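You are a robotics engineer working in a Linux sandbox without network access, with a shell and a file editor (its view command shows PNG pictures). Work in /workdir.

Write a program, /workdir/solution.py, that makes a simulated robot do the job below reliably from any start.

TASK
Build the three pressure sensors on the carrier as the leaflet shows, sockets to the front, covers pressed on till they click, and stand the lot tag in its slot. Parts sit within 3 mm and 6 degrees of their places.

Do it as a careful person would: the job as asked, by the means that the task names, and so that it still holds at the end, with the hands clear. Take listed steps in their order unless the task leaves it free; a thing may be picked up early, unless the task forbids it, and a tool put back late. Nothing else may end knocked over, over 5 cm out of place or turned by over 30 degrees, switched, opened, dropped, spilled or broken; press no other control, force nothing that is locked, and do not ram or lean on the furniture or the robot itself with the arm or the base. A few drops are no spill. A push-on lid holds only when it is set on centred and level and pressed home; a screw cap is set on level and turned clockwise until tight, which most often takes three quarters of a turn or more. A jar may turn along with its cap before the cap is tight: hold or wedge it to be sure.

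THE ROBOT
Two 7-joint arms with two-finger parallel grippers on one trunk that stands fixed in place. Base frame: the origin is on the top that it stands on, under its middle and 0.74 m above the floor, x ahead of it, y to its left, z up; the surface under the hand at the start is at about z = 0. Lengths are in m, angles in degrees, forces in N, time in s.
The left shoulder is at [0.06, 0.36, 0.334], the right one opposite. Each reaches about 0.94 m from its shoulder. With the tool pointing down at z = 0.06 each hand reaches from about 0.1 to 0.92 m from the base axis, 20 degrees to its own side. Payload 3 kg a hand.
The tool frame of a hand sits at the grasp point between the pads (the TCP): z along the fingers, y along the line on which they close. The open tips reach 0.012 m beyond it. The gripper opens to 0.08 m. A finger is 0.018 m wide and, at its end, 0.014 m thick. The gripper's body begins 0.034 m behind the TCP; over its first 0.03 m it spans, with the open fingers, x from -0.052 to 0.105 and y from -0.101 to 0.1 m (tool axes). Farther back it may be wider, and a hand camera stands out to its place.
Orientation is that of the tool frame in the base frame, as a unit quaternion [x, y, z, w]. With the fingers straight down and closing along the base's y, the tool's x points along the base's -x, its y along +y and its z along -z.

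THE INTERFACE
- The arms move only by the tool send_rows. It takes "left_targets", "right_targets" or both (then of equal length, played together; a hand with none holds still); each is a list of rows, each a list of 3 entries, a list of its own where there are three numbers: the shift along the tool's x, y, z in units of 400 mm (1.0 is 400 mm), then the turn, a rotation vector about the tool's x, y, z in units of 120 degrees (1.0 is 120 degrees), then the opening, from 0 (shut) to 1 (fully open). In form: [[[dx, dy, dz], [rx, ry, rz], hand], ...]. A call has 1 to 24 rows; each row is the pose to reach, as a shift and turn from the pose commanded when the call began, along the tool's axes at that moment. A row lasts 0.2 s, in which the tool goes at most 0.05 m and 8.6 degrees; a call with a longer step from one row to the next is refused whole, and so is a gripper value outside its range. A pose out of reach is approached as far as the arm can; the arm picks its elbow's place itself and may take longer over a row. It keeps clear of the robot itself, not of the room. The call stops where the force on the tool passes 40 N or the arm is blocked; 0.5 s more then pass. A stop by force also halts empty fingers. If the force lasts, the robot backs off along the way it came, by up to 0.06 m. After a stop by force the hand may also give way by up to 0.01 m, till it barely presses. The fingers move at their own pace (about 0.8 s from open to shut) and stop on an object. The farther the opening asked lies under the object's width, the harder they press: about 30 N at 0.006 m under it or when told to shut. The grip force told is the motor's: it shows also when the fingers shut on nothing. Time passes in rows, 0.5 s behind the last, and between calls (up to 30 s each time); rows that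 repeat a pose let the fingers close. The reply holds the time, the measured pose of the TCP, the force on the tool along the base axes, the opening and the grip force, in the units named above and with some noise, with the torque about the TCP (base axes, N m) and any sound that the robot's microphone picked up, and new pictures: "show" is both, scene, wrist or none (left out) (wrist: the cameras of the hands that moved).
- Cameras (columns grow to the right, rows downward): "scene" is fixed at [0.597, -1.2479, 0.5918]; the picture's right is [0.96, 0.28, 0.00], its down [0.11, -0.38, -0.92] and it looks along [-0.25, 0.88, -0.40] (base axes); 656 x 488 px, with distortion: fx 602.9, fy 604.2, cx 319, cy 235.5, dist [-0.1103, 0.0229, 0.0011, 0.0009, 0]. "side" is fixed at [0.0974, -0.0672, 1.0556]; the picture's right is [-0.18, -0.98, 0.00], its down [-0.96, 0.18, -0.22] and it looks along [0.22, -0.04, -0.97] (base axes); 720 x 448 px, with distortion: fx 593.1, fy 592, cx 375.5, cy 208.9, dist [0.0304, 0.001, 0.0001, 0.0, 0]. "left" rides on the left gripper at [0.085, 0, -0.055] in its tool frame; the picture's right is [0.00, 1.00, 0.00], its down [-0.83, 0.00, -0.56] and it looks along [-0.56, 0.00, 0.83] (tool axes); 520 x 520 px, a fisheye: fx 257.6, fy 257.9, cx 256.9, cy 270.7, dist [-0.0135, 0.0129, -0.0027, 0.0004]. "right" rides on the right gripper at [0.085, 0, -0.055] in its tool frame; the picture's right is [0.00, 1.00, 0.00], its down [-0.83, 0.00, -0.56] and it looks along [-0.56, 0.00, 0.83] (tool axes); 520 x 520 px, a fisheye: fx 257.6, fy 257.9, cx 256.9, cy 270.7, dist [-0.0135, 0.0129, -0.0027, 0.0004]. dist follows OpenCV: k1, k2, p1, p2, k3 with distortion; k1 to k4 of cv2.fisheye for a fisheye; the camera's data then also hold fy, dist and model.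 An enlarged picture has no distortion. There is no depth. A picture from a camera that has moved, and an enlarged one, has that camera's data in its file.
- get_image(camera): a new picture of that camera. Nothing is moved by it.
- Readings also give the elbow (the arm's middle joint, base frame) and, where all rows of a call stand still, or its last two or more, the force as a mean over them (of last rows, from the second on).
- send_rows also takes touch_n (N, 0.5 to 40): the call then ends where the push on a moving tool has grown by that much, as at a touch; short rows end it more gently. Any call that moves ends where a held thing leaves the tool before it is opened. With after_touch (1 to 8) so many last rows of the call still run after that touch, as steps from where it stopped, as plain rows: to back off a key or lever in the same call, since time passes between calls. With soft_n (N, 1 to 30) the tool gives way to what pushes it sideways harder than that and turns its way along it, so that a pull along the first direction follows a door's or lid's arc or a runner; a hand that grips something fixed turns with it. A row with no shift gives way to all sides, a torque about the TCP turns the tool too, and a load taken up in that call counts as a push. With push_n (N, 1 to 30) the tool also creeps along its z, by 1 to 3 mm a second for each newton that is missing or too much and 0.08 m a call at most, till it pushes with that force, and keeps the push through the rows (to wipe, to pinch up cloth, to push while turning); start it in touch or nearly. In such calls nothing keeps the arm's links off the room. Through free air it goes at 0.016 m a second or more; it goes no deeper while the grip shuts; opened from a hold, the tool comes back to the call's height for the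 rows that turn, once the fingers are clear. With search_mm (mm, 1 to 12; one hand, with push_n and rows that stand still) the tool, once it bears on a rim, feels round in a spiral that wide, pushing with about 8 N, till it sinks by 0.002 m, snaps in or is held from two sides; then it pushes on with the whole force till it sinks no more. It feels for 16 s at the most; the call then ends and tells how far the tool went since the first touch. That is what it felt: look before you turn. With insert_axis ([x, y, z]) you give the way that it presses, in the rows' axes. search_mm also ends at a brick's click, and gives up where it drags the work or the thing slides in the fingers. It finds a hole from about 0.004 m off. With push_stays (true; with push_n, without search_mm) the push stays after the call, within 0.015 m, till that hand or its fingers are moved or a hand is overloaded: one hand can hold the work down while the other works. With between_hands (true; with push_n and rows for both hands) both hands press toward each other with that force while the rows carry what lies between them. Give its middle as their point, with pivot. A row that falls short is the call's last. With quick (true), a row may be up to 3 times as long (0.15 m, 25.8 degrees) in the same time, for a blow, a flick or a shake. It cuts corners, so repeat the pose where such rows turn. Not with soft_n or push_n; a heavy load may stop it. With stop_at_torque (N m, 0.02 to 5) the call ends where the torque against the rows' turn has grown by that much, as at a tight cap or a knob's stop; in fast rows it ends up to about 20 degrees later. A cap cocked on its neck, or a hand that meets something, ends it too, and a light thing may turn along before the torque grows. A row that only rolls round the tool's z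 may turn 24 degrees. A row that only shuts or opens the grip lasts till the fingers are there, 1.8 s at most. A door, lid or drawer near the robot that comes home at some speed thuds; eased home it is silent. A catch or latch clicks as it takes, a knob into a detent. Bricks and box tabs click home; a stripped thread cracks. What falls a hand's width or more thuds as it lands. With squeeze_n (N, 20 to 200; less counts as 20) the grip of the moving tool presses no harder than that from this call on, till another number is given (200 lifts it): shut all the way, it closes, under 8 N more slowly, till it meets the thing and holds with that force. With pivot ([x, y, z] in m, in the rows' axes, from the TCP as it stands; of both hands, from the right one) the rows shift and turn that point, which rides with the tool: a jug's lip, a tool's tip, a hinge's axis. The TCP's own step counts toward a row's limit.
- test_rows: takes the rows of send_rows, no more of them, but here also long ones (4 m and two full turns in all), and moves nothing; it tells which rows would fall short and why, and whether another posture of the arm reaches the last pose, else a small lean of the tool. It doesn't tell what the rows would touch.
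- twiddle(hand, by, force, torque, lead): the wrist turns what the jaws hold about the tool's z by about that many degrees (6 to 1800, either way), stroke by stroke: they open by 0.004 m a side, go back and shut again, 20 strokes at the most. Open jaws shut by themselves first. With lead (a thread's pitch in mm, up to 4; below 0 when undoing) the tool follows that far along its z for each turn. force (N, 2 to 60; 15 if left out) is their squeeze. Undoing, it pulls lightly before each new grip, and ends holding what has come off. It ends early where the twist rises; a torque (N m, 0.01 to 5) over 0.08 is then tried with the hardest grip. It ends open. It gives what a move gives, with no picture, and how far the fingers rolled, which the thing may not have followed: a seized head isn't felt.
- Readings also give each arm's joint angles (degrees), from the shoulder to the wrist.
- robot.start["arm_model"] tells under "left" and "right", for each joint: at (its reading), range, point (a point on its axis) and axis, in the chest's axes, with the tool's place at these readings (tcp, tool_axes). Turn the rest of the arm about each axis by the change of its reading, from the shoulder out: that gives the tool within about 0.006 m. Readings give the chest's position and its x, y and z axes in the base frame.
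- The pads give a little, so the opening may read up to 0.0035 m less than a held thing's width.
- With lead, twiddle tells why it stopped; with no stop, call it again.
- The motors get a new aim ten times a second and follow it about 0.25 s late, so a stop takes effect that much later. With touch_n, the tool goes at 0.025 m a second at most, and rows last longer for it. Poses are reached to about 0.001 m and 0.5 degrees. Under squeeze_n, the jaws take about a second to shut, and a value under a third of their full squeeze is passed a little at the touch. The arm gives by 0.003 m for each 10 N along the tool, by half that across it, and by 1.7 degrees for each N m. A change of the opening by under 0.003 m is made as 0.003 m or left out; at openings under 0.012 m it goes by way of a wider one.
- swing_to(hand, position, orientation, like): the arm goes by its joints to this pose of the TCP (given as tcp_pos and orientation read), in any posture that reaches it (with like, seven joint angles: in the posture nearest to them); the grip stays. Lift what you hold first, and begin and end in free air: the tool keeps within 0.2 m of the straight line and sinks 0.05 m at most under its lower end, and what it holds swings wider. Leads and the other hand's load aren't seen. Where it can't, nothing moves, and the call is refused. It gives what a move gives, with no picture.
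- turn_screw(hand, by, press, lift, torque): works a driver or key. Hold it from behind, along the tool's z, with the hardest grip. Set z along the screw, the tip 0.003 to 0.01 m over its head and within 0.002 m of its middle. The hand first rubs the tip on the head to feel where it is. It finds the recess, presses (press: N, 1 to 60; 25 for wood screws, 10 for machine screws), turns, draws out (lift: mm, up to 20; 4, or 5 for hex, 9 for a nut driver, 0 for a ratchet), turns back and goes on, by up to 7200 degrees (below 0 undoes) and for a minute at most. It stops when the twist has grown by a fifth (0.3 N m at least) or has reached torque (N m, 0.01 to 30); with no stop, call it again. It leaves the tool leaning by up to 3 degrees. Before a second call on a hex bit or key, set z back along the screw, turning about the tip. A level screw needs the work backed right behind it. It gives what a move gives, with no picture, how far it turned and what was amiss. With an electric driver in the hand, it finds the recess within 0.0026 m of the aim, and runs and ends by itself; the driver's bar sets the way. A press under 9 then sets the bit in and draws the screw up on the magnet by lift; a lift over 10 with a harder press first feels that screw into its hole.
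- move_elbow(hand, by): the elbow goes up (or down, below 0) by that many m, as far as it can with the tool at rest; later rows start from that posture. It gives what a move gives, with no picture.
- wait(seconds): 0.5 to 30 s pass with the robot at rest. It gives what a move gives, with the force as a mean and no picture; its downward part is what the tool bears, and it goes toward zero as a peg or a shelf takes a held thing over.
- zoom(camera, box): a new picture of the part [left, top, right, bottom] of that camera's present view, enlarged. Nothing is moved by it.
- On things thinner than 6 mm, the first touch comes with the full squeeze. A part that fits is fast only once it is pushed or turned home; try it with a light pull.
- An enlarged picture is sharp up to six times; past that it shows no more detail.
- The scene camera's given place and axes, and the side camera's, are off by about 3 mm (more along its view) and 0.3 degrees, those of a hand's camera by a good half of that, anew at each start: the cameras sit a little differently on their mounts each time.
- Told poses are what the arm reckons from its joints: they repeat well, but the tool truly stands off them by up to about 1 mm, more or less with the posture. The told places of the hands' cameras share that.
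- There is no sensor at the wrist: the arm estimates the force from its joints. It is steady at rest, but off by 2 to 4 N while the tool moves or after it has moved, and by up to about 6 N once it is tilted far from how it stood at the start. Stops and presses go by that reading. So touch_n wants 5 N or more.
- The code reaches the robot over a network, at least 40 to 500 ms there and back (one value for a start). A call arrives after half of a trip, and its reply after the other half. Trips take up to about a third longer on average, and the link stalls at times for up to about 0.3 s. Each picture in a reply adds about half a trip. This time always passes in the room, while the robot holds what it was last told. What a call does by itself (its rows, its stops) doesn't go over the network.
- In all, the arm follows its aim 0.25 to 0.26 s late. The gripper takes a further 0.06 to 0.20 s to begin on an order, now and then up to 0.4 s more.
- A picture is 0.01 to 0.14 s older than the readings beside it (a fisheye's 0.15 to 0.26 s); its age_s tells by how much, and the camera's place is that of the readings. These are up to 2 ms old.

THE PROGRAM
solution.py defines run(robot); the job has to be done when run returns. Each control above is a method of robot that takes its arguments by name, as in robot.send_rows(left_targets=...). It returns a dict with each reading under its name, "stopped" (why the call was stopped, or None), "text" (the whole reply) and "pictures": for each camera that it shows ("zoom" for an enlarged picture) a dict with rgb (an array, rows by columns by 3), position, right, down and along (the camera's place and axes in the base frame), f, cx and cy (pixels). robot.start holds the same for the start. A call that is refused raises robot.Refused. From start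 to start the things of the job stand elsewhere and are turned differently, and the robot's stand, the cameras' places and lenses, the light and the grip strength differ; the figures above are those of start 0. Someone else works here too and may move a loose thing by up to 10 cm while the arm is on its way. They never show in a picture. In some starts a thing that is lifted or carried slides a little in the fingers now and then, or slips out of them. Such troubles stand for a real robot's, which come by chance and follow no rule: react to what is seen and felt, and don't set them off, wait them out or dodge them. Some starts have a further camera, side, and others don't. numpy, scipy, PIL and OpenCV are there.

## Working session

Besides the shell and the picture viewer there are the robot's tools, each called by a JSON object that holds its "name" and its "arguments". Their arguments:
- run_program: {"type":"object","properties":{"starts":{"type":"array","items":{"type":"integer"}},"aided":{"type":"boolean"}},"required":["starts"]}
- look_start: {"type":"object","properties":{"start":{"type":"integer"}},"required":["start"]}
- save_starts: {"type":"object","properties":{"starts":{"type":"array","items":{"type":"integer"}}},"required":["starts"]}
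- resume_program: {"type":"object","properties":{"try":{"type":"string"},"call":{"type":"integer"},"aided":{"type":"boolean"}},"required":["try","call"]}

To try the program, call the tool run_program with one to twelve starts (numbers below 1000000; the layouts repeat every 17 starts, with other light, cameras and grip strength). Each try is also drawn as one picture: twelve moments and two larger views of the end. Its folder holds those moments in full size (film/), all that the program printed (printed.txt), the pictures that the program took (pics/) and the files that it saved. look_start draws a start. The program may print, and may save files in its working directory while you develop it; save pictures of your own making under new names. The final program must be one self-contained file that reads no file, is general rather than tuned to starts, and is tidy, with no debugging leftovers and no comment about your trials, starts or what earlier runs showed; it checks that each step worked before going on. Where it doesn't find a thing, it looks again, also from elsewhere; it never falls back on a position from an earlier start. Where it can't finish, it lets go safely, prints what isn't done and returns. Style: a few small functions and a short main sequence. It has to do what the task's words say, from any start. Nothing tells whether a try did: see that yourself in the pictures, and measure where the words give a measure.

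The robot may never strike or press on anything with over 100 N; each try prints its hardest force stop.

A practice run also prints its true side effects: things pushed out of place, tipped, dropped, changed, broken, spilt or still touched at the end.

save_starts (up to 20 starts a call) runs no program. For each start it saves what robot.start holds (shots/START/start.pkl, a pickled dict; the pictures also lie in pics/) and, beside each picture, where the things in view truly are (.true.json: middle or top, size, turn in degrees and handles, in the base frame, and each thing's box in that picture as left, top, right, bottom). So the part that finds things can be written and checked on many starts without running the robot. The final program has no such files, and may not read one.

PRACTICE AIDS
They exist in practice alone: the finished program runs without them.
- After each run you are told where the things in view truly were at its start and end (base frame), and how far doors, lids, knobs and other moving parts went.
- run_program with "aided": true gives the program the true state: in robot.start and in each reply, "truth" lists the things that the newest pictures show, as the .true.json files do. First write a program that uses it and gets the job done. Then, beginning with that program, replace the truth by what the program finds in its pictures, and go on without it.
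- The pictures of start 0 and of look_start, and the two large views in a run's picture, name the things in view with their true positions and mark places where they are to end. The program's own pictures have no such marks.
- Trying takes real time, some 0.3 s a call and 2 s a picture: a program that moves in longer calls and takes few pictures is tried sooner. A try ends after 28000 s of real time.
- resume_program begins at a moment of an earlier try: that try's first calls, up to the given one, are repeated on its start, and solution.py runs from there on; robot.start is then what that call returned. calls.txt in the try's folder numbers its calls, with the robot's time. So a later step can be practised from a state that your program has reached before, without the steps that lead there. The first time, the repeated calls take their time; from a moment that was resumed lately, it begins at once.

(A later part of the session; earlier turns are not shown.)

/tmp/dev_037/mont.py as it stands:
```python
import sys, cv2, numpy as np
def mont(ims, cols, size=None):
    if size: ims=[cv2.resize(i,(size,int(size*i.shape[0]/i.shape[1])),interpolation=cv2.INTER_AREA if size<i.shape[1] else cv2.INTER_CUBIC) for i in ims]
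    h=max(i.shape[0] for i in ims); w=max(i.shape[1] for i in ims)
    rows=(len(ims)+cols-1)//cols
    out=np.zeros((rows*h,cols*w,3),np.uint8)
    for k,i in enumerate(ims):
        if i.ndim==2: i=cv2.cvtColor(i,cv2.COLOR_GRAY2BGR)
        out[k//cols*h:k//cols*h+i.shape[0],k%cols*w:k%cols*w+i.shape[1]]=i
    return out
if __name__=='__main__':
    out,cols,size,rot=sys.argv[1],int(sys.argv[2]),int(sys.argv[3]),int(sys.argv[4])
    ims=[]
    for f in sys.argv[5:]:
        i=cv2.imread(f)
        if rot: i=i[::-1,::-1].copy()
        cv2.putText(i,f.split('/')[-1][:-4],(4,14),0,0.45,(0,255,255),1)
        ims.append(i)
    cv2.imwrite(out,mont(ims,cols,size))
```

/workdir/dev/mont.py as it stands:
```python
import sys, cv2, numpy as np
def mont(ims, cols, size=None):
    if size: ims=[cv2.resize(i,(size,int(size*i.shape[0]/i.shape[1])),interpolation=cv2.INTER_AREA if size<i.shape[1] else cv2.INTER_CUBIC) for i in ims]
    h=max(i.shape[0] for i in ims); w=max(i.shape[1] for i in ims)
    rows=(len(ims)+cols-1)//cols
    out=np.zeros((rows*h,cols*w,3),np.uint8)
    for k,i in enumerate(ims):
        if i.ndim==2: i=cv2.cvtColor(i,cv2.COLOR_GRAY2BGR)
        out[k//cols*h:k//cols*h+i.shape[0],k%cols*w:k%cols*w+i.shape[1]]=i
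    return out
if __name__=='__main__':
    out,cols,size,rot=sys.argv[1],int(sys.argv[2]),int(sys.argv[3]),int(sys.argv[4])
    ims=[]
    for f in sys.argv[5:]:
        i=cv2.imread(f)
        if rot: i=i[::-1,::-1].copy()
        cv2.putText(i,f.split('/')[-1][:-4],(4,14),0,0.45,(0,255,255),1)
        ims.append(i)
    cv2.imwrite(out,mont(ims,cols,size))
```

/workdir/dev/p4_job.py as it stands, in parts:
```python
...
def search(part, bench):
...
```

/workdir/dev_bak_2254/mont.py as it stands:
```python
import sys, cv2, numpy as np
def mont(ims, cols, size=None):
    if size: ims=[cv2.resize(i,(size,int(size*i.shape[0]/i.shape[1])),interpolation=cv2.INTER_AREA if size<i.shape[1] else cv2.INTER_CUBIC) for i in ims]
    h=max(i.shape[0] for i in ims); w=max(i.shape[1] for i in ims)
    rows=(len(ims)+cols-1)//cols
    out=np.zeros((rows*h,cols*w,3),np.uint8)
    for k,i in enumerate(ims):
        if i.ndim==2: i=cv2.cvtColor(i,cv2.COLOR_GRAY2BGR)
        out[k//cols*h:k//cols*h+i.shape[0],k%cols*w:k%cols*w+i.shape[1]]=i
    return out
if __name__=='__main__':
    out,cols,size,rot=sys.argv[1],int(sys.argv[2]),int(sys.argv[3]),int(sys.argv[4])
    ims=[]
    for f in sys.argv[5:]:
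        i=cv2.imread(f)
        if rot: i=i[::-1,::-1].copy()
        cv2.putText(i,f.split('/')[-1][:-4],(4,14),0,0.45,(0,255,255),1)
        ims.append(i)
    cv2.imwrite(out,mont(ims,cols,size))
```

{"name": "run_program", "arguments": {"starts": [43,45,47,48,50,53,55,56], "aided": true}}

```text
start 43: the program ran to its end; ended at 1834 s after 1073 calls; force stops 0; side effects: none; picture: runs/049_start43/film.png
truly, at the start (base frame, m): lot tag middle [0.391, -0.391, 0.027], turned -113.0 degrees; white sensor housing middle [0.199, 0.295, 0.014], turned -78.0 degrees; pressure cell middle [0.282, -0.269, 0.01], turned -113.0 degrees; red sensor board middle [0.3, -0.433, 0.02], turned -113.0 degrees; black sensor housing middle [0.223, 0.427, 0.014], turned -97.0 degrees; pressure cell middle [0.254, -0.334, 0.01], turned -113.0 degrees; green sensor board middle [0.358, -0.297, 0.02], turned -113.0 degrees; blue sensor housing middle [0.253, 0.221, 0.014], turned -90.0 degrees; pressure cell middle [0.227, -0.398, 0.01], turned -113.0 degrees; yellow sensor board middle [0.329, -0.365, 0.02], turned -113.0 degrees; white sensor cover middle [0.5, 0.32, 0.005], turned -96.0 degrees; black sensor cover middle [0.423, 0.131, 0.005], turned -94.0 degrees; blue sensor cover middle [0.382, 0.358, 0.005], turned -53.0 degrees; leaflet middle [0.636, 0.012, 0.133], turned -92.0 degrees; sensor parts holder middle [0.308, -0.356, 0.008], turned -113.0 degrees
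truly, at the end (base frame, m): lot tag middle [0.285, -0.154, 0.029], turned 0.0 degrees; white sensor housing middle [0.278, 0.085, 0.022], turned -90.0 degrees; pressure cell middle [0.285, 0.085, 0.016], turned -111.0 degrees; red sensor board middle [0.285, 0.085, 0.028], turned -90.0 degrees; black sensor housing middle [0.278, -0.005, 0.022], turned -90.0 degrees; pressure cell middle [0.285, -0.005, 0.016], turned -118.0 degrees; green sensor board middle [0.284, -0.005, 0.028], turned -90.0 degrees; blue sensor housing middle [0.278, -0.095, 0.022], turned -90.0 degrees; pressure cell middle [0.285, -0.095, 0.016], turned 134.0 degrees; yellow sensor board middle [0.285, -0.095, 0.028], turned -90.0 degrees; white sensor cover middle [0.285, 0.085, 0.034], turned -90.0 degrees; black sensor cover middle [0.285, -0.005, 0.034], turned -90.0 degrees; blue sensor cover middle [0.285, -0.095, 0.034], turned -90.0 degrees; sensor parts holder middle [0.307, -0.356, 0.008], turned -113.0 degrees
blue housing: it slipped out of the fingers
black housing: it slipped out of the fingers
cell of the white housing: it slipped out of the fingers
cell of the black housing: it slipped out of the fingers
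cell of the blue housing: it slipped out of the fingers
cell of the blue housing: it slipped out of the fingers
red board: it slipped out of the fingers
green board: it slipped out of the fingers
yellow board: it slipped out of the fingers
white cover: it slipped out of the fingers
blue cover: it slipped out of the fingers
lot tag: it slipped out of the fingers
lot tag: it is not where it was seen
lot tag: it is not where it was seen
lot tag: it is not where it was seen

start 45: the program ran to its end; ended at 1559 s after 867 calls; force stops 0; side effects: none; picture: runs/049_start45/film.png
truly, at the start (base frame, m): lot tag middle [0.386, -0.42, 0.027], turned -70.0 degrees; white sensor housing middle [0.153, 0.227, 0.014], turned -118.0 degrees; pressure cell middle [0.223, -0.403, 0.01], turned -70.0 degrees; red sensor board middle [0.347, -0.512, 0.02], turned -70.0 degrees; black sensor housing middle [0.267, 0.212, 0.014], turned -65.0 degrees; pressure cell middle [0.246, -0.469, 0.01], turned -70.0 degrees; green sensor board middle [0.298, -0.372, 0.02], turned -70.0 degrees; blue sensor housing middle [0.211, 0.104, 0.014], turned -66.0 degrees; pressure cell middle [0.27, -0.535, 0.01], turned -70.0 degrees; yellow sensor board middle [0.323, -0.442, 0.02], turned -70.0 degrees; white sensor cover middle [0.304, 0.35, 0.005], turned -95.0 degrees; black sensor cover middle [0.397, 0.081, 0.005], turned -83.0 degrees; blue sensor cover middle [0.387, 0.177, 0.005], turned -95.0 degrees; leaflet middle [0.622, -0.234, 0.133], turned -86.0 degrees; sensor parts holder middle [0.301, -0.45, 0.008], turned -70.0 degrees
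truly, at the end (base frame, m): lot tag middle [0.285, -0.254, 0.029], turned 0.0 degrees; white sensor housing middle [0.278, -0.015, 0.022], turned -90.0 degrees; pressure cell middle [0.285, -0.015, 0.016], turned -93.0 degrees; red sensor board middle [0.286, -0.016, 0.028], turned -90.0 degrees; black sensor housing middle [0.278, -0.105, 0.022], turned -90.0 degrees; pressure cell middle [0.285, -0.105, 0.016], turned -44.0 degrees; green sensor board middle [0.285, -0.105, 0.028], turned -90.0 degrees; blue sensor housing middle [0.278, -0.195, 0.022], turned -90.0 degrees; pressure cell middle [0.284, -0.195, 0.016], turned -75.0 degrees; yellow sensor board middle [0.284, -0.195, 0.028], turned -89.0 degrees; white sensor cover middle [0.285, -0.015, 0.034], turned -90.0 degrees; black sensor cover middle [0.285, -0.105, 0.034], turned -90.0 degrees; blue sensor cover middle [0.285, -0.195, 0.034], turned -90.0 degrees; sensor parts holder middle [0.301, -0.45, 0.008], turned -71.0 degrees; leaflet middle [0.622, -0.234, 0.133], turned -86.0 degrees
white housing: it slipped out of the fingers
cell of the black housing: it slipped out of the fingers
cell of the blue housing: it slipped out of the fingers
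red board: it slipped out of the fingers
green board: it slipped out of the fingers
yellow board: it slipped out of the fingers
white cover: it slipped out of the fingers
black cover: it slipped out of the fingers
blue cover: it slipped out of the fingers
lot tag: it slipped out of the fingers
lot tag: the right hand fell short

start 47: the program ran to its end; ended at 990 s after 647 calls; force stops 0; side effects: none; picture: runs/049_start47/film.png
truly, at the start (base frame, m): lot tag middle [0.356, -0.266, 0.027], turned -63.0 degrees; white sensor housing middle [0.208, 0.364, 0.014], turned -102.0 degrees; pressure cell middle [0.192, -0.27, 0.01], turned -63.0 degrees; red sensor board middle [0.329, -0.362, 0.02], turned -63.0 degrees; black sensor housing middle [0.293, 0.457, 0.014], turned -105.0 degrees; pressure cell middle [0.223, -0.332, 0.01], turned -63.0 degrees; green sensor board middle [0.263, -0.23, 0.02], turned -63.0 degrees; blue sensor housing middle [0.238, 0.278, 0.014], turned -97.0 degrees; pressure cell middle [0.254, -0.395, 0.01], turned -63.0 degrees; yellow sensor board middle [0.296, -0.296, 0.02], turned -63.0 degrees; white sensor cover middle [0.449, 0.472, 0.005], turned -71.0 degrees; black sensor cover middle [0.502, 0.204, 0.005], turned -91.0 degrees; blue sensor cover middle [0.488, 0.309, 0.005], turned -65.0 degrees; leaflet middle [0.587, -0.051, 0.133], turned -89.0 degrees; sensor parts holder middle [0.275, -0.306, 0.008], turned -63.0 degrees
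truly, at the end (base frame, m): lot tag middle [0.285, -0.104, 0.029], turned -180.0 degrees; white sensor housing middle [0.278, 0.135, 0.022], turned -90.0 degrees; pressure cell middle [0.286, 0.135, 0.016], turned -55.0 degrees; red sensor board middle [0.286, 0.136, 0.028], turned -90.0 degrees; black sensor housing middle [0.278, 0.045, 0.022], turned -90.0 degrees; pressure cell middle [0.286, 0.045, 0.016], turned -60.0 degrees; green sensor board middle [0.285, 0.045, 0.028], turned -90.0 degrees; blue sensor housing middle [0.278, -0.045, 0.022], turned -90.0 degrees; pressure cell middle [0.285, -0.046, 0.016], turned -67.0 degrees; yellow sensor board middle [0.284, -0.045, 0.028], turned -90.0 degrees; white sensor cover middle [0.285, 0.135, 0.034], turned -90.0 degrees; black sensor cover middle [0.285, 0.045, 0.034], turned -90.0 degrees; blue sensor cover middle [0.285, -0.045, 0.034], turned -90.0 degrees; sensor parts holder middle [0.275, -0.306, 0.008], turned -64.0 degrees
blue housing: it slipped out of the fingers
white housing: it is not where it was seen
cell of the blue housing: it slipped out of the fingers
green board: it slipped out of the fingers
yellow board: it slipped out of the fingers
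lot tag: it slipped out of the fingers

start 48: the program ran to its end; ended at 866 s after 544 calls; force stops 0; side effects: none; picture: runs/049_start48/film.png
truly, at the start (base frame, m): lot tag middle [0.472, -0.266, 0.027], turned -94.0 degrees; white sensor housing middle [0.195, 0.412, 0.014], turned -84.0 degrees; pressure cell middle [0.329, -0.186, 0.01], turned -94.0 degrees; red sensor board middle [0.4, -0.335, 0.02], turned -94.0 degrees; black sensor housing middle [0.142, 0.489, 0.014], turned -81.0 degrees; pressure cell middle [0.324, -0.256, 0.01], turned -94.0 degrees; green sensor board middle [0.41, -0.188, 0.02], turned -94.0 degrees; blue sensor housing middle [0.26, 0.341, 0.014], turned -87.0 degrees; pressure cell middle [0.32, -0.326, 0.01], turned -94.0 degrees; yellow sensor board middle [0.405, -0.262, 0.02], turned -94.0 degrees; white sensor cover middle [0.515, 0.44, 0.005], turned -87.0 degrees; black sensor cover middle [0.438, 0.297, 0.005], turned -94.0 degrees; blue sensor cover middle [0.361, 0.46, 0.005], turned -62.0 degrees; leaflet middle [0.623, 0.113, 0.133], turned -95.0 degrees; sensor parts holder middle [0.382, -0.26, 0.008], turned -94.0 degrees
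truly, at the end (base frame, m): lot tag middle [0.285, -0.054, 0.029], turned -180.0 degrees; white sensor housing middle [0.278, 0.185, 0.022], turned -90.0 degrees; pressure cell middle [0.285, 0.186, 0.016], turned -95.0 degrees; red sensor board middle [0.285, 0.186, 0.028], turned -90.0 degrees; black sensor housing middle [0.278, 0.095, 0.022], turned -90.0 degrees; pressure cell middle [0.285, 0.095, 0.016], turned -97.0 degrees; green sensor board middle [0.285, 0.095, 0.028], turned -90.0 degrees; blue sensor housing middle [0.278, 0.005, 0.022], turned -90.0 degrees; pressure cell middle [0.285, 0.005, 0.016], turned -104.0 degrees; yellow sensor board middle [0.286, 0.005, 0.028], turned -89.0 degrees; white sensor cover middle [0.285, 0.185, 0.034], turned -90.0 degrees; black sensor cover middle [0.285, 0.095, 0.034], turned -90.0 degrees; blue sensor cover middle [0.285, 0.005, 0.034], turned -90.0 degrees; sensor parts holder middle [0.382, -0.26, 0.008], turned -94.0 degrees
cell of the black housing: it slipped out of the fingers
red board: it slipped out of the fingers
green board: it slipped out of the fingers
yellow board: it slipped out of the fingers
black cover: it slipped out of the fingers
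lot tag: it slipped out of the fingers
lot tag: it slipped out of the fingers

start 50: the program ran to its end; ended at 1377 s after 648 calls; force stops 0; side effects: none; picture: runs/049_start50/film.png
truly, at the start (base frame, m): lot tag middle [0.426, -0.438, 0.027], turned -74.0 degrees; white sensor housing middle [0.155, 0.225, 0.014], turned -89.0 degrees; pressure cell middle [0.265, -0.411, 0.01], turned -74.0 degrees; red sensor board middle [0.382, -0.528, 0.02], turned -74.0 degrees; black sensor housing middle [0.239, 0.315, 0.014], turned -128.0 degrees; pressure cell middle [0.284, -0.479, 0.01], turned -74.0 degrees; green sensor board middle [0.342, -0.385, 0.02], turned -74.0 degrees; blue sensor housing middle [0.246, 0.125, 0.014], turned -118.0 degrees; pressure cell middle [0.303, -0.546, 0.01], turned -74.0 degrees; yellow sensor board middle [0.362, -0.457, 0.02], turned -74.0 degrees; white sensor cover middle [0.365, 0.309, 0.005], turned -96.0 degrees; black sensor cover middle [0.397, 0.057, 0.005], turned -125.0 degrees; blue sensor cover middle [0.373, 0.172, 0.005], turned -78.0 degrees; leaflet middle [0.607, -0.008, 0.133], turned -81.0 degrees; sensor parts holder middle [0.34, -0.463, 0.008], turned -74.0 degrees
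truly, at the end (base frame, m): lot tag middle [0.285, -0.254, 0.029], turned 0.0 degrees; white sensor housing middle [0.278, -0.015, 0.022], turned -90.0 degrees; pressure cell middle [0.285, -0.016, 0.016], turned -105.0 degrees; red sensor board middle [0.285, -0.016, 0.028], turned -90.0 degrees; black sensor housing middle [0.278, -0.105, 0.022], turned -90.0 degrees; pressure cell middle [0.286, -0.105, 0.016], turned -77.0 degrees; green sensor board middle [0.285, -0.105, 0.028], turned -90.0 degrees; blue sensor housing middle [0.278, -0.195, 0.022], turned -90.0 degrees; pressure cell middle [0.275, -0.207, 0.019], turned 88.0 degrees; yellow sensor board middle [0.286, -0.194, 0.029], turned -90.0 degrees; white sensor cover middle [0.285, -0.015, 0.034], turned -90.0 degrees; black sensor cover middle [0.285, -0.105, 0.034], turned -90.0 degrees; blue sensor cover middle [0.285, -0.195, 0.034], turned -90.0 degrees; sensor parts holder middle [0.339, -0.463, 0.008], turned -74.0 degrees
black housing: it slipped out of the fingers
white housing: it slipped out of the fingers
white housing: it slipped out of the fingers
cell of the white housing: it is not where it was seen
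cell of the white housing: it slipped out of the fingers
cell of the black housing: it slipped out of the fingers
cell of the blue housing: it slipped out of the fingers
red board: it slipped out of the fingers
green board: it slipped out of the fingers
yellow board: it is not in its seat
blue cover: it slipped out of the fingers
lot tag: it slipped out of the fingers

start 53: the program ran to its end; ended at 940 s after 622 calls; force stops 0; side effects: none; picture: runs/049_start53/film.png
truly, at the start (base frame, m): lot tag middle [0.341, -0.326, 0.027], turned -89.0 degrees; white sensor housing middle [0.211, 0.295, 0.014], turned -100.0 degrees; pressure cell middle [0.192, -0.258, 0.01], turned -89.0 degrees; red sensor board middle [0.275, -0.401, 0.02], turned -89.0 degrees; black sensor housing middle [0.212, 0.382, 0.014], turned -115.0 degrees; pressure cell middle [0.193, -0.328, 0.01], turned -89.0 degrees; green sensor board middle [0.273, -0.253, 0.02], turned -89.0 degrees; blue sensor housing middle [0.201, 0.206, 0.014], turned -116.0 degrees; pressure cell middle [0.194, -0.398, 0.01], turned -89.0 degrees; yellow sensor board middle [0.274, -0.327, 0.02], turned -89.0 degrees; white sensor cover middle [0.516, 0.383, 0.005], turned -94.0 degrees; black sensor cover middle [0.407, 0.154, 0.005], turned -82.0 degrees; blue sensor cover middle [0.4, 0.257, 0.005], turned -115.0 degrees; leaflet middle [0.588, 0.029, 0.133], turned -88.0 degrees; sensor parts holder middle [0.251, -0.327, 0.008], turned -89.0 degrees
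truly, at the end (base frame, m): lot tag middle [0.285, -0.154, 0.029], turned 0.0 degrees; white sensor housing middle [0.278, 0.085, 0.022], turned -90.0 degrees; pressure cell middle [0.285, 0.085, 0.016], turned -179.0 degrees; red sensor board middle [0.286, 0.085, 0.028], turned -90.0 degrees; black sensor housing middle [0.278, -0.005, 0.022], turned -90.0 degrees; green sensor board middle [0.286, -0.005, 0.028], turned -90.0 degrees; blue sensor housing middle [0.278, -0.095, 0.022], turned -90.0 degrees; yellow sensor board middle [0.285, -0.095, 0.028], turned -90.0 degrees; white sensor cover middle [0.285, 0.085, 0.034], turned -90.0 degrees; black sensor cover middle [0.285, -0.005, 0.034], turned -90.0 degrees; blue sensor cover middle [0.285, -0.095, 0.034], turned -90.0 degrees; sensor parts holder middle [0.251, -0.328, 0.008], turned -89.0 degrees
black housing: it slipped out of the fingers
cell of the white housing: it slipped out of the fingers
cell of the black housing: it slipped out of the fingers
cell of the blue housing: it slipped out of the fingers
red board: it slipped out of the fingers
green board: it slipped out of the fingers
lot tag: it slipped out of the fingers

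start 55: the program ran to its end; ended at 1628 s after 901 calls; force stops 0; side effects: none; picture: runs/049_start55/film.png
truly, at the start (base frame, m): lot tag middle [0.344, -0.337, 0.027], turned -86.0 degrees; white sensor housing middle [0.173, 0.226, 0.014], turned -94.0 degrees; pressure cell middle [0.192, -0.277, 0.01], turned -86.0 degrees; red sensor board middle [0.282, -0.415, 0.02], turned -86.0 degrees; black sensor housing middle [0.256, 0.395, 0.014], turned -124.0 degrees; pressure cell middle [0.197, -0.347, 0.01], turned -86.0 degrees; green sensor board middle [0.272, -0.267, 0.02], turned -86.0 degrees; blue sensor housing middle [0.139, 0.119, 0.014], turned -60.0 degrees; pressure cell middle [0.201, -0.416, 0.01], turned -86.0 degrees; yellow sensor board middle [0.277, -0.341, 0.02], turned -86.0 degrees; white sensor cover middle [0.509, 0.303, 0.005], turned -70.0 degrees; black sensor cover middle [0.419, 0.163, 0.005], turned -61.0 degrees; blue sensor cover middle [0.402, 0.327, 0.005], turned -58.0 degrees; leaflet middle [0.629, -0.037, 0.133], turned -93.0 degrees; sensor parts holder middle [0.254, -0.343, 0.008], turned -86.0 degrees
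truly, at the end (base frame, m): lot tag middle [0.421, -0.32, 0.002], turned -90.0 degrees; white sensor housing middle [0.278, 0.085, 0.022], turned -90.0 degrees; pressure cell middle [0.286, 0.085, 0.016], turned -153.0 degrees; red sensor board middle [0.285, 0.084, 0.028], turned -90.0 degrees; black sensor housing middle [0.278, -0.005, 0.022], turned -90.0 degrees; pressure cell middle [0.285, -0.005, 0.016], turned -131.0 degrees; green sensor board middle [0.285, -0.005, 0.028], turned -90.0 degrees; blue sensor housing middle [0.278, -0.095, 0.022], turned -90.0 degrees; pressure cell middle [0.284, -0.095, 0.016], turned -60.0 degrees; yellow sensor board middle [0.285, -0.095, 0.028], turned -90.0 degrees; white sensor cover middle [0.285, 0.085, 0.034], turned -90.0 degrees; black sensor cover middle [0.285, -0.005, 0.034], turned -90.0 degrees; blue sensor cover middle [0.285, -0.095, 0.034], turned -90.0 degrees; sensor parts holder middle [0.254, -0.342, 0.008], turned -86.0 degrees
blue housing: it slipped out of the fingers
black housing: it is not where it was seen
white housing: it slipped out of the fingers
cell of the white housing: it slipped out of the fingers
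red board: it slipped out of the fingers
green board: it slipped out of the fingers
yellow board: it slipped out of the fingers
yellow board: it slipped out of the fingers
yellow board: it slipped out of the fingers
black cover: it slipped out of the fingers
blue cover: it slipped out of the fingers
lot tag: it slipped out of the fingers
lot tag: it is nowhere to be seen
lot tag: it is nowhere to be seen
lot tag: it is nowhere to be seen
GAVE UP the lot tag could not be put in

start 56: the program ran to its end; ended at 1177 s after 734 calls; force stops 0; side effects: none; picture: runs/049_start56/film.png
truly, at the start (base frame, m): lot tag middle [0.443, -0.402, 0.027], turned -70.0 degrees; white sensor housing middle [0.161, 0.21, 0.014], turned -103.0 degrees; pressure cell middle [0.28, -0.386, 0.01], turned -70.0 degrees; red sensor board middle [0.405, -0.494, 0.02], turned -70.0 degrees; black sensor housing middle [0.282, 0.274, 0.014], turned -127.0 degrees; pressure cell middle [0.304, -0.451, 0.01], turned -70.0 degrees; green sensor board middle [0.355, -0.354, 0.02], turned -70.0 degrees; blue sensor housing middle [0.152, 0.001, 0.014], turned -76.0 degrees; pressure cell middle [0.328, -0.517, 0.01], turned -70.0 degrees; yellow sensor board middle [0.38, -0.424, 0.02], turned -70.0 degrees; white sensor cover middle [0.496, 0.228, 0.005], turned -77.0 degrees; black sensor cover middle [0.324, 0.109, 0.005], turned -83.0 degrees; blue sensor cover middle [0.384, 0.185, 0.005], turned -89.0 degrees; leaflet middle [0.642, -0.091, 0.133], turned -89.0 degrees; sensor parts holder middle [0.359, -0.432, 0.008], turned -70.0 degrees
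truly, at the end (base frame, m): lot tag middle [0.285, -0.254, 0.029], turned 0.0 degrees; white sensor housing middle [0.278, -0.015, 0.022], turned -90.0 degrees; pressure cell middle [0.285, -0.016, 0.016], turned -73.0 degrees; red sensor board middle [0.286, -0.016, 0.028], turned -90.0 degrees; black sensor housing middle [0.278, -0.105, 0.022], turned -90.0 degrees; pressure cell middle [0.285, -0.105, 0.016], turned -60.0 degrees; green sensor board middle [0.285, -0.105, 0.028], turned -90.0 degrees; blue sensor housing middle [0.278, -0.195, 0.022], turned -90.0 degrees; pressure cell middle [0.285, -0.195, 0.016], turned 10.0 degrees; yellow sensor board middle [0.285, -0.195, 0.028], turned -90.0 degrees; white sensor cover middle [0.285, -0.015, 0.034], turned -90.0 degrees; black sensor cover middle [0.285, -0.105, 0.034], turned -90.0 degrees; blue sensor cover middle [0.285, -0.195, 0.034], turned -90.0 degrees; sensor parts holder middle [0.359, -0.432, 0.008], turned -70.0 degrees
cell of the white housing: it slipped out of the fingers
cell of the black housing: it slipped out of the fingers
cell of the blue housing: it slipped out of the fingers
cell of the blue housing: it is not where it was seen
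red board: it slipped out of the fingers
green board: it slipped out of the fingers
blue cover: it slipped out of the fingers
lot tag: it slipped out of the fingers
```

```bash
cd /workdir; python3 dev/rep.py 049 | grep -E "^==|\[c|BAD" | cut -c1-600
```

```text
== 049_start43 t 1834s elbow max|y| [ 230 -540  546] c342 min z [ 348 -318  482] c966
  c822 FELL lot tag r90/90:0.49 O15 H4.2 [c861 sight it is not where it was seen] r90/90:0.62 O90 r139/90:0.03 r77/90:0.01 r100/90:0.0 r81/90:0.0 r90/90:0.46 O15 [c975 sight it is not where it was seen] r90/90:0.52 O7 [c1013 sight it is not where it was seen] r90/90:0.59 O7 . 
== 049_start45 t 1559s elbow max|y| [ 229 -544  544] c799 min z [ -80 -111  494] c816
  c677 FELL lot tag r73/75:0.52 O92 O92 r90/90:0.35 r122/90:0.01 r95/90:0.0 r90/90:0.0 r90/90:0.35 r90/90:0.09 r88/90:-0.0 O15 [c816 put_in the right hand fell short] r0/1:0.63 . 
== 049_start47 t 990s elbow max|y| [ -33 -430  639] c590 min z [ 354 -273  445] c617
  c61 FELL blue hous . . [c92 sight it is not where it was seen] r0/0:2.03 . O5 . O5 . O4 
== 049_start48 t 866s elbow max|y| [ 188 -583  534] c494 min z [ 315 -559  296] c491
== 049_start50 t 1377s elbow max|y| [ 249 -461  579] c323 min z [149 -85 487] c609
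  c163 SLIP r92/0:-0.0 r0/0:2.01 . O4 [c213 sight it is not where it was seen] r0/0:1.11 O3 
  c362 FELL cell blue <BAD c368-true [10.7  9.7 -1.5] yaw 178.0 tilt 16> 
  c437 FELL green board . H2.6 [c476 put_in it is not in its seat] <BAD c482est-true [-0.4 -0.2  0.7] yaw 0.0 tilt 6> . . 
== 049_start53 t 940s elbow max|y| [ 218 -435  610] c282 min z [273 211 531] c62
== 049_start55 t 1628s elbow max|y| [ -58 -441  627] c837 min z [235 158 523] c86
  c56 SLIP r0/0:1.77 . [c95 sight it is not where it was seen] r90/0:-0.0 r0/0:1.75 . 
  c667 FELL lot tag r103/100:0.45 O94 r113/90:0.04 r99/90:0.02 r127/90:0.0 r72/90:0.0 r90/90:0.07 r90/90:0.11 r90/90:0.0 [c774 search it is nowhere to be seen] r40/90:0.04 r90/90:0.0 r68/90:0.0 r55/90:0.02 r102/90:0.05 [c835 search it is nowhere to be seen] r0/90:0.14 r129/90:0.0 r68/90:0.0 r99/90:0.01 r101/90:0.05 [c896 search it is nowhere to be seen] [c896 GAVE UP the lot tag could not be put in] 
== 049_start56 t 1177s elbow max|y| [ 234 -485  580] c299 min z [ 27 -60 457] c630
  c236 FELL cell blue r90/90:0.22 O9 O7 [c260 sight it is not where it was seen] r90/90:0.65 O23 . 
```

```bash
cd /workdir; grep -E "SEATED (cell|yellow)" runs/049_start53/log.txt runs/049_start50/log.txt | cut -c11-190; grep -E " c(7[0-7][0-9]) " runs/049_start55/log.txt | grep -v "test " | cut -c1-190; ls runs/049_start55/d07*rec0.png; rm -f v/a.png; python3 dev/mont.py v/a.png 3 450 0 runs/049_start50/d0368_seat.png runs/049_start50/d0482_seat.png $(ls runs/049_start55/d07*rec0.png | head -1)
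```

```text
tart53/log.txt:265s c171  SEATED cell of the white housing [-0.1  1.1  0.  -0.  -0.3  1.4] 0.71 | est-true [ 0.8  0.9 -0.1] yaw -89.0 tilt 0
tart53/log.txt:367s c234  SEATED cell of the black housing [ 0.4  0.9  0.   0.  -0.2  1.7] 0.61 | est-true [0.8 0.7 0. ] yaw -55.0 tilt 0
tart53/log.txt:466s c296  SEATED cell of the blue housing [-0.3  0.9 -0.   0.  -0.3 -0.2] 0.64 | est-true [ 0.7  0.8 -0.3] yaw 26.0 tilt 0
tart53/log.txt:668s c428  SEATED yellow board [-0.2  0.4  0.3 -0.3 -0.2 -0.9] 0.73 | est-true [0.7 0.2 0.1] yaw 0.0 tilt 0
tart50/log.txt:650s c289  SEATED cell of the white housing [-0.2  0.3  0.   0.   0.2  1.6] 0.72 | est-true [-0.5  0.9 -0.1] yaw -15.0 tilt 0
tart50/log.txt:760s c337  SEATED cell of the black housing [ 0.2  0.3 -0.  -0.  -0.7 -0.2] 0.61 | est-true [-1.2  1.8  0. ] yaw 13.0 tilt 0
tart50/log.txt:804s c368  SEATED cell of the blue housing [ 0.5 -1.9 -0.  -0.   1.3 -0.3] 0.53 | est-true [10.7  9.7 -1.5] yaw 178.0 tilt 16
tart50/log.txt:1060s c476  NOT SEATED yellow board [-0.9 -1.1  2.3 -0.4  0.3 -0.3] 0.6 | est-true [-0.5 -1.1  0.9] yaw 0.0 tilt 6
tart50/log.txt:1067s c482  SEATED yellow board [-0.6  0.   2.1  0.2  0.7  0.9] 0.59 | est-true [-0.4 -0.2  0.7] yaw 0.0 tilt 6
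1276s c711  recog lot tag [ 408. -320.   26.] [ 405.8 -307.1   37.9   16.4   18.5  114.1] tilt 113 M 0.04 | est-true [-12.4  -6.3  27.8] yaw 0.0 tilt 90
1293s c719  recog lot tag [ 644. -588.   26.] [ 627.2 -602.6   46.    13.2  -71.6 -119.9] tilt 99 M 0.02 | est-true [ 211.8 -262.6   40.7] yaw 0.0 tilt 90
1312s c727  recog lot tag [608.  64.  26.] [590.8  26.2  41.9  69.6 -26.6 132.4] tilt 127 M 0.0 | est-true [186.6 346.8  27.2] yaw 0.0 tilt 90
1321s c735  recog lot tag [285. -93.  22.] [ 274.4 -105.6   20.9    7.9   23.7  -70.7] tilt 72 M 0.0 | est-true [-146.6  234.4   25.3] yaw 0.0 tilt 90
1358s c758  recog lot tag [ 416. -264.   26.] [ 400.  -301.2    1.5    5.4  -90.   174.8] tilt 90 M 0.07 | est-true [-0.  18.8 -0.5] yaw 0.0 tilt 90
1378s c766  recog lot tag [200. 564.  26.] [197.9 612.4   1.5 -64.8 -90.   64.8] tilt 90 M 0.11 | est-true [-244.1  932.3   -0.5] yaw 0.0 tilt 90
1393s c774  recog lot tag [600.  -8.  26.] [582.6  21.6  25.   90.7  -0.  -90. ] tilt 90 M 0.0 | est-true [140.6 341.3  23. ] yaw 0.0 tilt 90
1393s c774   ! search it is nowhere to be seen
runs/049_start55/d0711_rec0.png
runs/049_start55/d0719_rec0.png
runs/049_start55/d0727_rec0.png
runs/049_start55/d0735_rec0.png
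runs/049_start55/d0758_rec0.png
runs/049_start55/d0766_rec0.png
runs/049_start55/d0774_rec0.png
runs/049_start55/d0788_rec0.png
runs/049_start55/d0796_rec0.png
```

View /workdir/v/a.png

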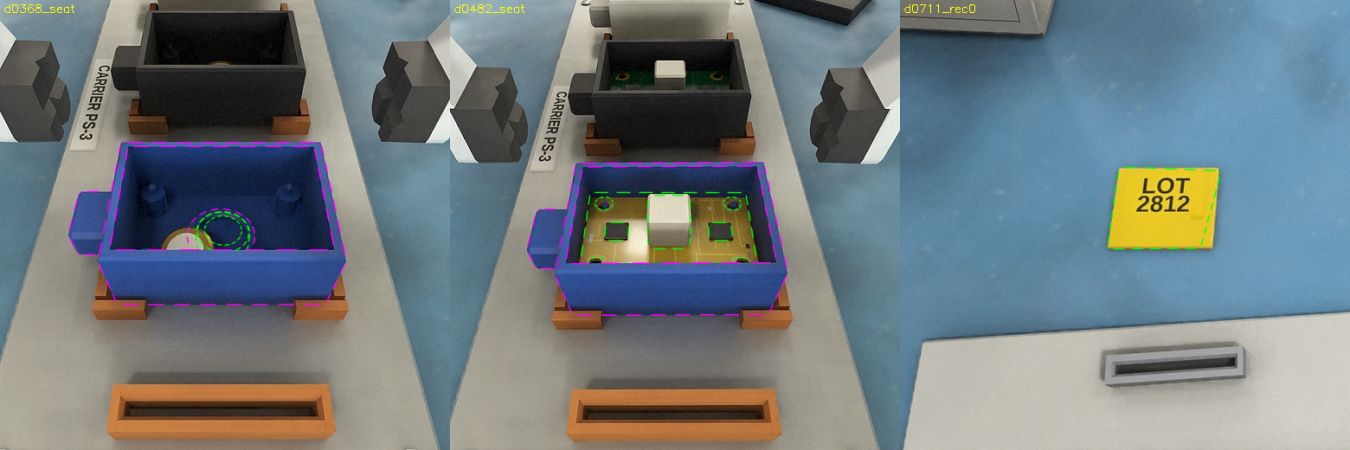

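```bash
cd /workdir; cat dev/t32.py | head -30; sed -n 40,80p dev/dbg1.py | cut -c1-260; ls runs/049_start50/pics | grep -E "^36[5-8]"; cat runs/049_start50/pics/368_zoom.json | tr -d ' \n' | cut -c1-600
```

```text
exec(open('/workdir/dev/lib.py').read())
import json,re
def case(r):
    d,b,p,V=load_rec(r['f']); t0=time.time(); T,m=recognise(V,p,d['spot'],b)
    k='cell' if p.kind is CELLS else p.name.split()[-1]
    c=[t for t in d['truth'] if t['name'].endswith(k) and (k in('cell','tag') or t['name'].startswith(p.paint))]
    t=min(c,key=lambda t:norm(np.array(t['centre'])*1000-centre(p.shape,T))); e=centre(p.shape,T)-np.array(t['centre'])*1000
    ok=norm(e)<5 and abs(tilt(T)-t['tilt'])<8
    return dict(r,now=float(m),ok=bool(ok),e=e.round().tolist(),t=round(tilt(T)),tt=t['tilt'],dt=time.time()-t0,T=T.tolist())
if __name__=='__main__':
    S=json.load(open('/workdir/dev/recset.json')); rng=np.random.default_rng(0)
    S=[r for r in S if re.search(sys.argv[1],r['name']+r['f']) and (r['pos'] and (r['was']<.7 or rng.random()<float(sys.argv[2])) or not r['pos'] and (r['was']>.06 or rng.random()<float(sys.argv[2])/2))]
    R=pmap(case,S); json.dump(R,open('/tmp/R32.json','w'))
    s=lambda r:f"{r['f'][14:-4].replace('start','').replace('rec','')} {r['name'][:8]} {r['was']:.2f}>{r['now']:.2f} t{r['t']}/{r['tt']} {r['e']}"
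    print(len(R),'mean time',np.mean([r['dt'] for r in R]))
    print('POS weak or wrong'); [print(' ',s(r),'' if r['ok'] else 'WRONG') for r in R if r['pos'] and (not r['ok'] or r['now']<.5)]
    print('NEG false'); [print(' ',s(r)) for r in R if not r['pos'] and not r['ok'] and r['now']>.1]
    print('pos quantiles',np.percentile([r['now'] for r in R if r['pos']],[0,10,50,90]))
            after(None,*a); raise
        after(r,*a); return r
    globals()[name]=g
def _fitq(r,views,*a): _q[0]=round(float(r[1]),2); _view[0]=views[0]
_wrap('fit',_fitq)
def _huntq(r,*a): _q[0]=round(float(r[1]),2)
_wrap('hunt',_huntq)
_l=[0]
_wrap('likeness',lambda r,*a:_l.__setitem__(0,round(float(r),2)))
def _pic(view,items,tag): draw(view,items,f'd{_n[0]:04}_{tag}',1)
def _zxy(T): return np.r_[T[:3,3],Rotation.from_matrix((T@DOWN)[:3,:3]).as_euler('ZXY',degrees=True)].round().astype(int)
def _surv(r,b):
    _say('carrier',ypr(b.carrier.pose),'holder',b.holder.pose is not None and ypr(b.holder.pose),'leaflet',b.leaflet.pose is not None and ypr(b.leaflet.pose))
    for p in b.parts: _say(' survey',p.name,'MISSING' if p.pose is None else ypr(p.pose),_true(p,p.pose))
_wrap('survey',_surv)
def _sight(r,p,b): _say(' sight',p.name,ypr(p.pose),_l[0],_true(p,p.pose)); _pic(_view[0],[(p.shape,p.pose)],'sight')
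_wrap('sight',_sight)
import pickle as _pickle
def _rec(r,views,p,spot,b):
    _say(' recog',p.name,spot.round(),ypr(r[0]),'tilt',round(tilt(r[0])),'M',round(r[1],2),_true(p,r[0]))
    for k,v in enumerate(views): _pic(v,[(p.shape,r[0])],f'rec{k}')
    _pickle.dump(dict(views=[(v.camera,v.eye,v.screens and [T for _,T in v.screens]) for v in views],gains=views[0].gains,name=p.name,spot=spot,truth=_rob[0].truth,result=r,bench={o.name:(o.pose,o.done) for o in (b.carrier,b.holder,b.leaflet,*b.parts)}),open(f
_wrap('recognise',_rec)
_wrap('calibrate',lambda r,h,t:_say('cal',h.side,h.camera_error,ypr(t.carrier.pose)))
_wrap('choose_grip',lambda r,p,t:r and _say(' grip',p.name,p.hand.side,'direct' if r[0].direct else f'OTHER land {landings(p.shape,r[0].load)[0].min():.0f}','tool',_zxy(p.pose@r[0].tool),'w',round(r[0].width),r[1]))
_wrap('take',lambda r,p,t:_say(' took',p.name,'w',round(p.hand.width,1),p.hand.part and ypr(DOWN@p.hand.load)))
def _load(r,view,p): _say(' load',ypr(DOWN@p.hand.load),_q[0],'w',round(p.hand.width,1),_true(p,p.pose))
_wrap('sight_load',_load)
def _host(r,view,p,T,t): _say(' host' if r else '  ! host weak',ypr(p.host.pose),_q[0]); _pic(view,[(p.shape,p.pose),(p.host.shape,p.host.pose)],'host')
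_wrap('sight_host',_host)
_wrap('lower',lambda r,p,g,e,*a:r is not None and _say(' lower','HIGH' if r>2.5 else '',round(r,1),ypr(inv(g)@p.hand.pose@p.hand.load),'tool',_zxy(p.hand.pose),'tilt',round(tilt(g)),'F',p.hand.force,bool(p.hand.stopped)))
def _seat(r,p,t): _say(' SEATED' if r else ' NOT SEATED',p.name,ypr(inv(p.goal)@p.pose),_q[0],_true(p,p.pose)); _pic(_view[0],[(p.shape,p.pose),(p.host.shape,p.host.pose)],'seat')
_wrap('is_seated',_seat)
_wrap('press',lambda r,p:_say(' press',p.hand.clicked))
_wrap('slide',lambda r,p,b:_say('  ! SLIDE',r,p.hand.side,_zxy(p.hand.pose)))
_wrap('pull_holder',lambda r,p,b:r and _say('  ! PULLED',ypr(b.holder.pose)))
_wrap('move_neighbour',lambda r,p,b:r and _say('  ! NEIGHBOUR'))
for _k in ('search','set_down','put_in','clear'): _wrap(_k,lambda *a:0)
_run=run
def run(robot):
    _rob.append(_Robot(robot)); t0=_time.time(); _run(_rob[0]); _say('cpu',round(_time.process_time()),'wall',round(_time.time()-t0))
365_right.json
365_right.pngcat: runs/049_start50/pics/368_zoom.json: No such file or directory
```

```bash
cd /workdir; python3 - <<'E'
import glob,re,numpy as np
R={}
for f in glob.glob('runs/0[34]*/log.txt'):
    if int(f[5:8])<36: continue
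    for l in open(f):
        m=re.search(r'c(\d+) +(NOT )?SEATED (.*?) \[(.*?)\] (\S+) \| est-true \[(.*?)\] yaw (\S+) tilt (\d+)',l)
        if not m: continue
        k='cell' if 'cell' in m[3] else m[3].split()[-1]; o=np.array(m[4].split(),float); e=np.array(m[6].split(),float)
        if m[2]: continue
        R.setdefault(k,[]).append((np.linalg.norm(o[:3]),o[2],np.linalg.norm(o[3:]),float(m[5]),int(m[8]),np.linalg.norm(e),f[5:-8],m[1]))
for k,v in R.items():
    a=np.array([x[:6] for x in v]); print(k,len(v),'off pct',np.percentile(a[:,0],[50,95,99,100]).round(1),'z',np.percentile(a[:,1],[0,1,50,99,100]).round(1),'q',np.percentile(a[:,3],[0,1,5,50]).round(2))
    print('   ',[(x[6],x[7],round(x[0],1),x[3],x[4],round(x[5],1)) for x in v if x[4]>1 or x[5]>3.5][:12])
E
```

```text
housing 134 off pct [0.5 0.7 1.  1.1] z [-1.  -0.9 -0.   0.6  0.6] q [0.39 0.89 0.91 0.95]
    []
cell 132 off pct [0.6 1.1 1.6 2. ] z [ 0.  0. -0. -0.  0.] q [0.41 0.44 0.56 0.64]
    [('049_start50', '368', np.float64(2.0), 0.53, 16, np.float64(14.5)), ('049_start48', '177', np.float64(0.6), 0.64, 0, np.float64(3.8))]
board 129 off pct [0.5 1.  1.2 2.2] z [-0.1 -0.1  0.2  0.6  2.1] q [0.58 0.6  0.67 0.78]
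    [('049_start50', '482', np.float64(2.2), 0.59, 6, np.float64(0.8))]
cover 129 off pct [0.5 1.3 1.9 2. ] z [-0.7 -0.7  0.   0.7  1.1] q [0.7  0.76 0.82 0.91]
    []
tag 38 off pct [0.6 1.  1.7 2. ] z [0.  0.1 0.3 1.1 1.2] q [0.4  0.6  0.98 0.99]
    [('038_start12', '478', np.float64(2.0), 0.4, 13, np.float64(5.3))]
```

```bash
cd /workdir; ls runs/049_start50/pics | sed 's/^[0-9]*_//' | sort | uniq -c; ls runs/049_start50/pics | tail -4; ls runs/049_start50/pics | grep -E "^3[3-9]" | tr '\n' ' '; grep -E "^36[4-9] " runs/049_start50/calls.txt; cat dev/ds.py | head -30 | cut -c1-220
```

```text
     43 left.json
     43 left.png
     51 right.json
     51 right.png
      1 scene.json
      1 scene.png
      1 side.json
      1 side.png
     53 zoom.json
     53 zoom.png
697_right.json
697_right.png
698_zoom.json
698_zoom.png
330_zoom.json 330_zoom.png 335_right.json 335_right.png 352_right.json 352_right.png 355_right.json 355_right.png 356_zoom.json 356_zoom.png 359_right.json 359_right.png 360_zoom.json 360_zoom.png 365_right.json 365_right.png 372_right.json 372_right.png 373_zoom.json 373_zoom.png 380_right.json 380_right.png 381_zoom.json 381_zoom.png 397_right.json 397_right.png 364 801.3 s send_rows
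365 802.6 s send_rows
366 804.1 s wait
367 804.6 s get_image
368 805.3 s zoom
369 808.6 s send_rows
import pickle,glob,cv2,numpy as np
def drops(pat='*'):
    for f in sorted(glob.glob(f'/workdir/runs/{pat}/drop*.pkl')):
        d=pickle.load(open(f,'rb')); d['id']=f.split('/')[-2].replace('start','')+'_'+f[-8:-4]
        if d['truth']['centre'][2]<.08 and d['views']: yield d
def sheet(ims,name,cols=5,size=320):
    out=np.zeros((-(-len(ims)//cols)*size,cols*size,3),np.uint8)
    for i,(im,t) in enumerate(ims):
        im=cv2.resize(im,(size,size),interpolation=cv2.INTER_AREA)
        for k,tt in enumerate(t.split('\n')):
            cv2.putText(im,tt,(2,13+14*k),0,.45,(0,0,0),3); cv2.putText(im,tt,(2,13+14*k),0,.45,(0,255,255),1)
        out[i//cols*size:(i//cols+1)*size,i%cols*size:(i%cols+1)*size]=im
    cv2.imwrite(name,out)
if __name__=='__main__':
    sheet([(d['views'][0]['zoom']['rgb'][::-1,::-1,::-1].copy(),f"{d['id']} {d['name'][:14]}\ntilt {d['truth']['tilt']} {d['truth']['centre']}") for d in drops() if d['truth']['tilt']>3],'/workdir/v/a.png')
```

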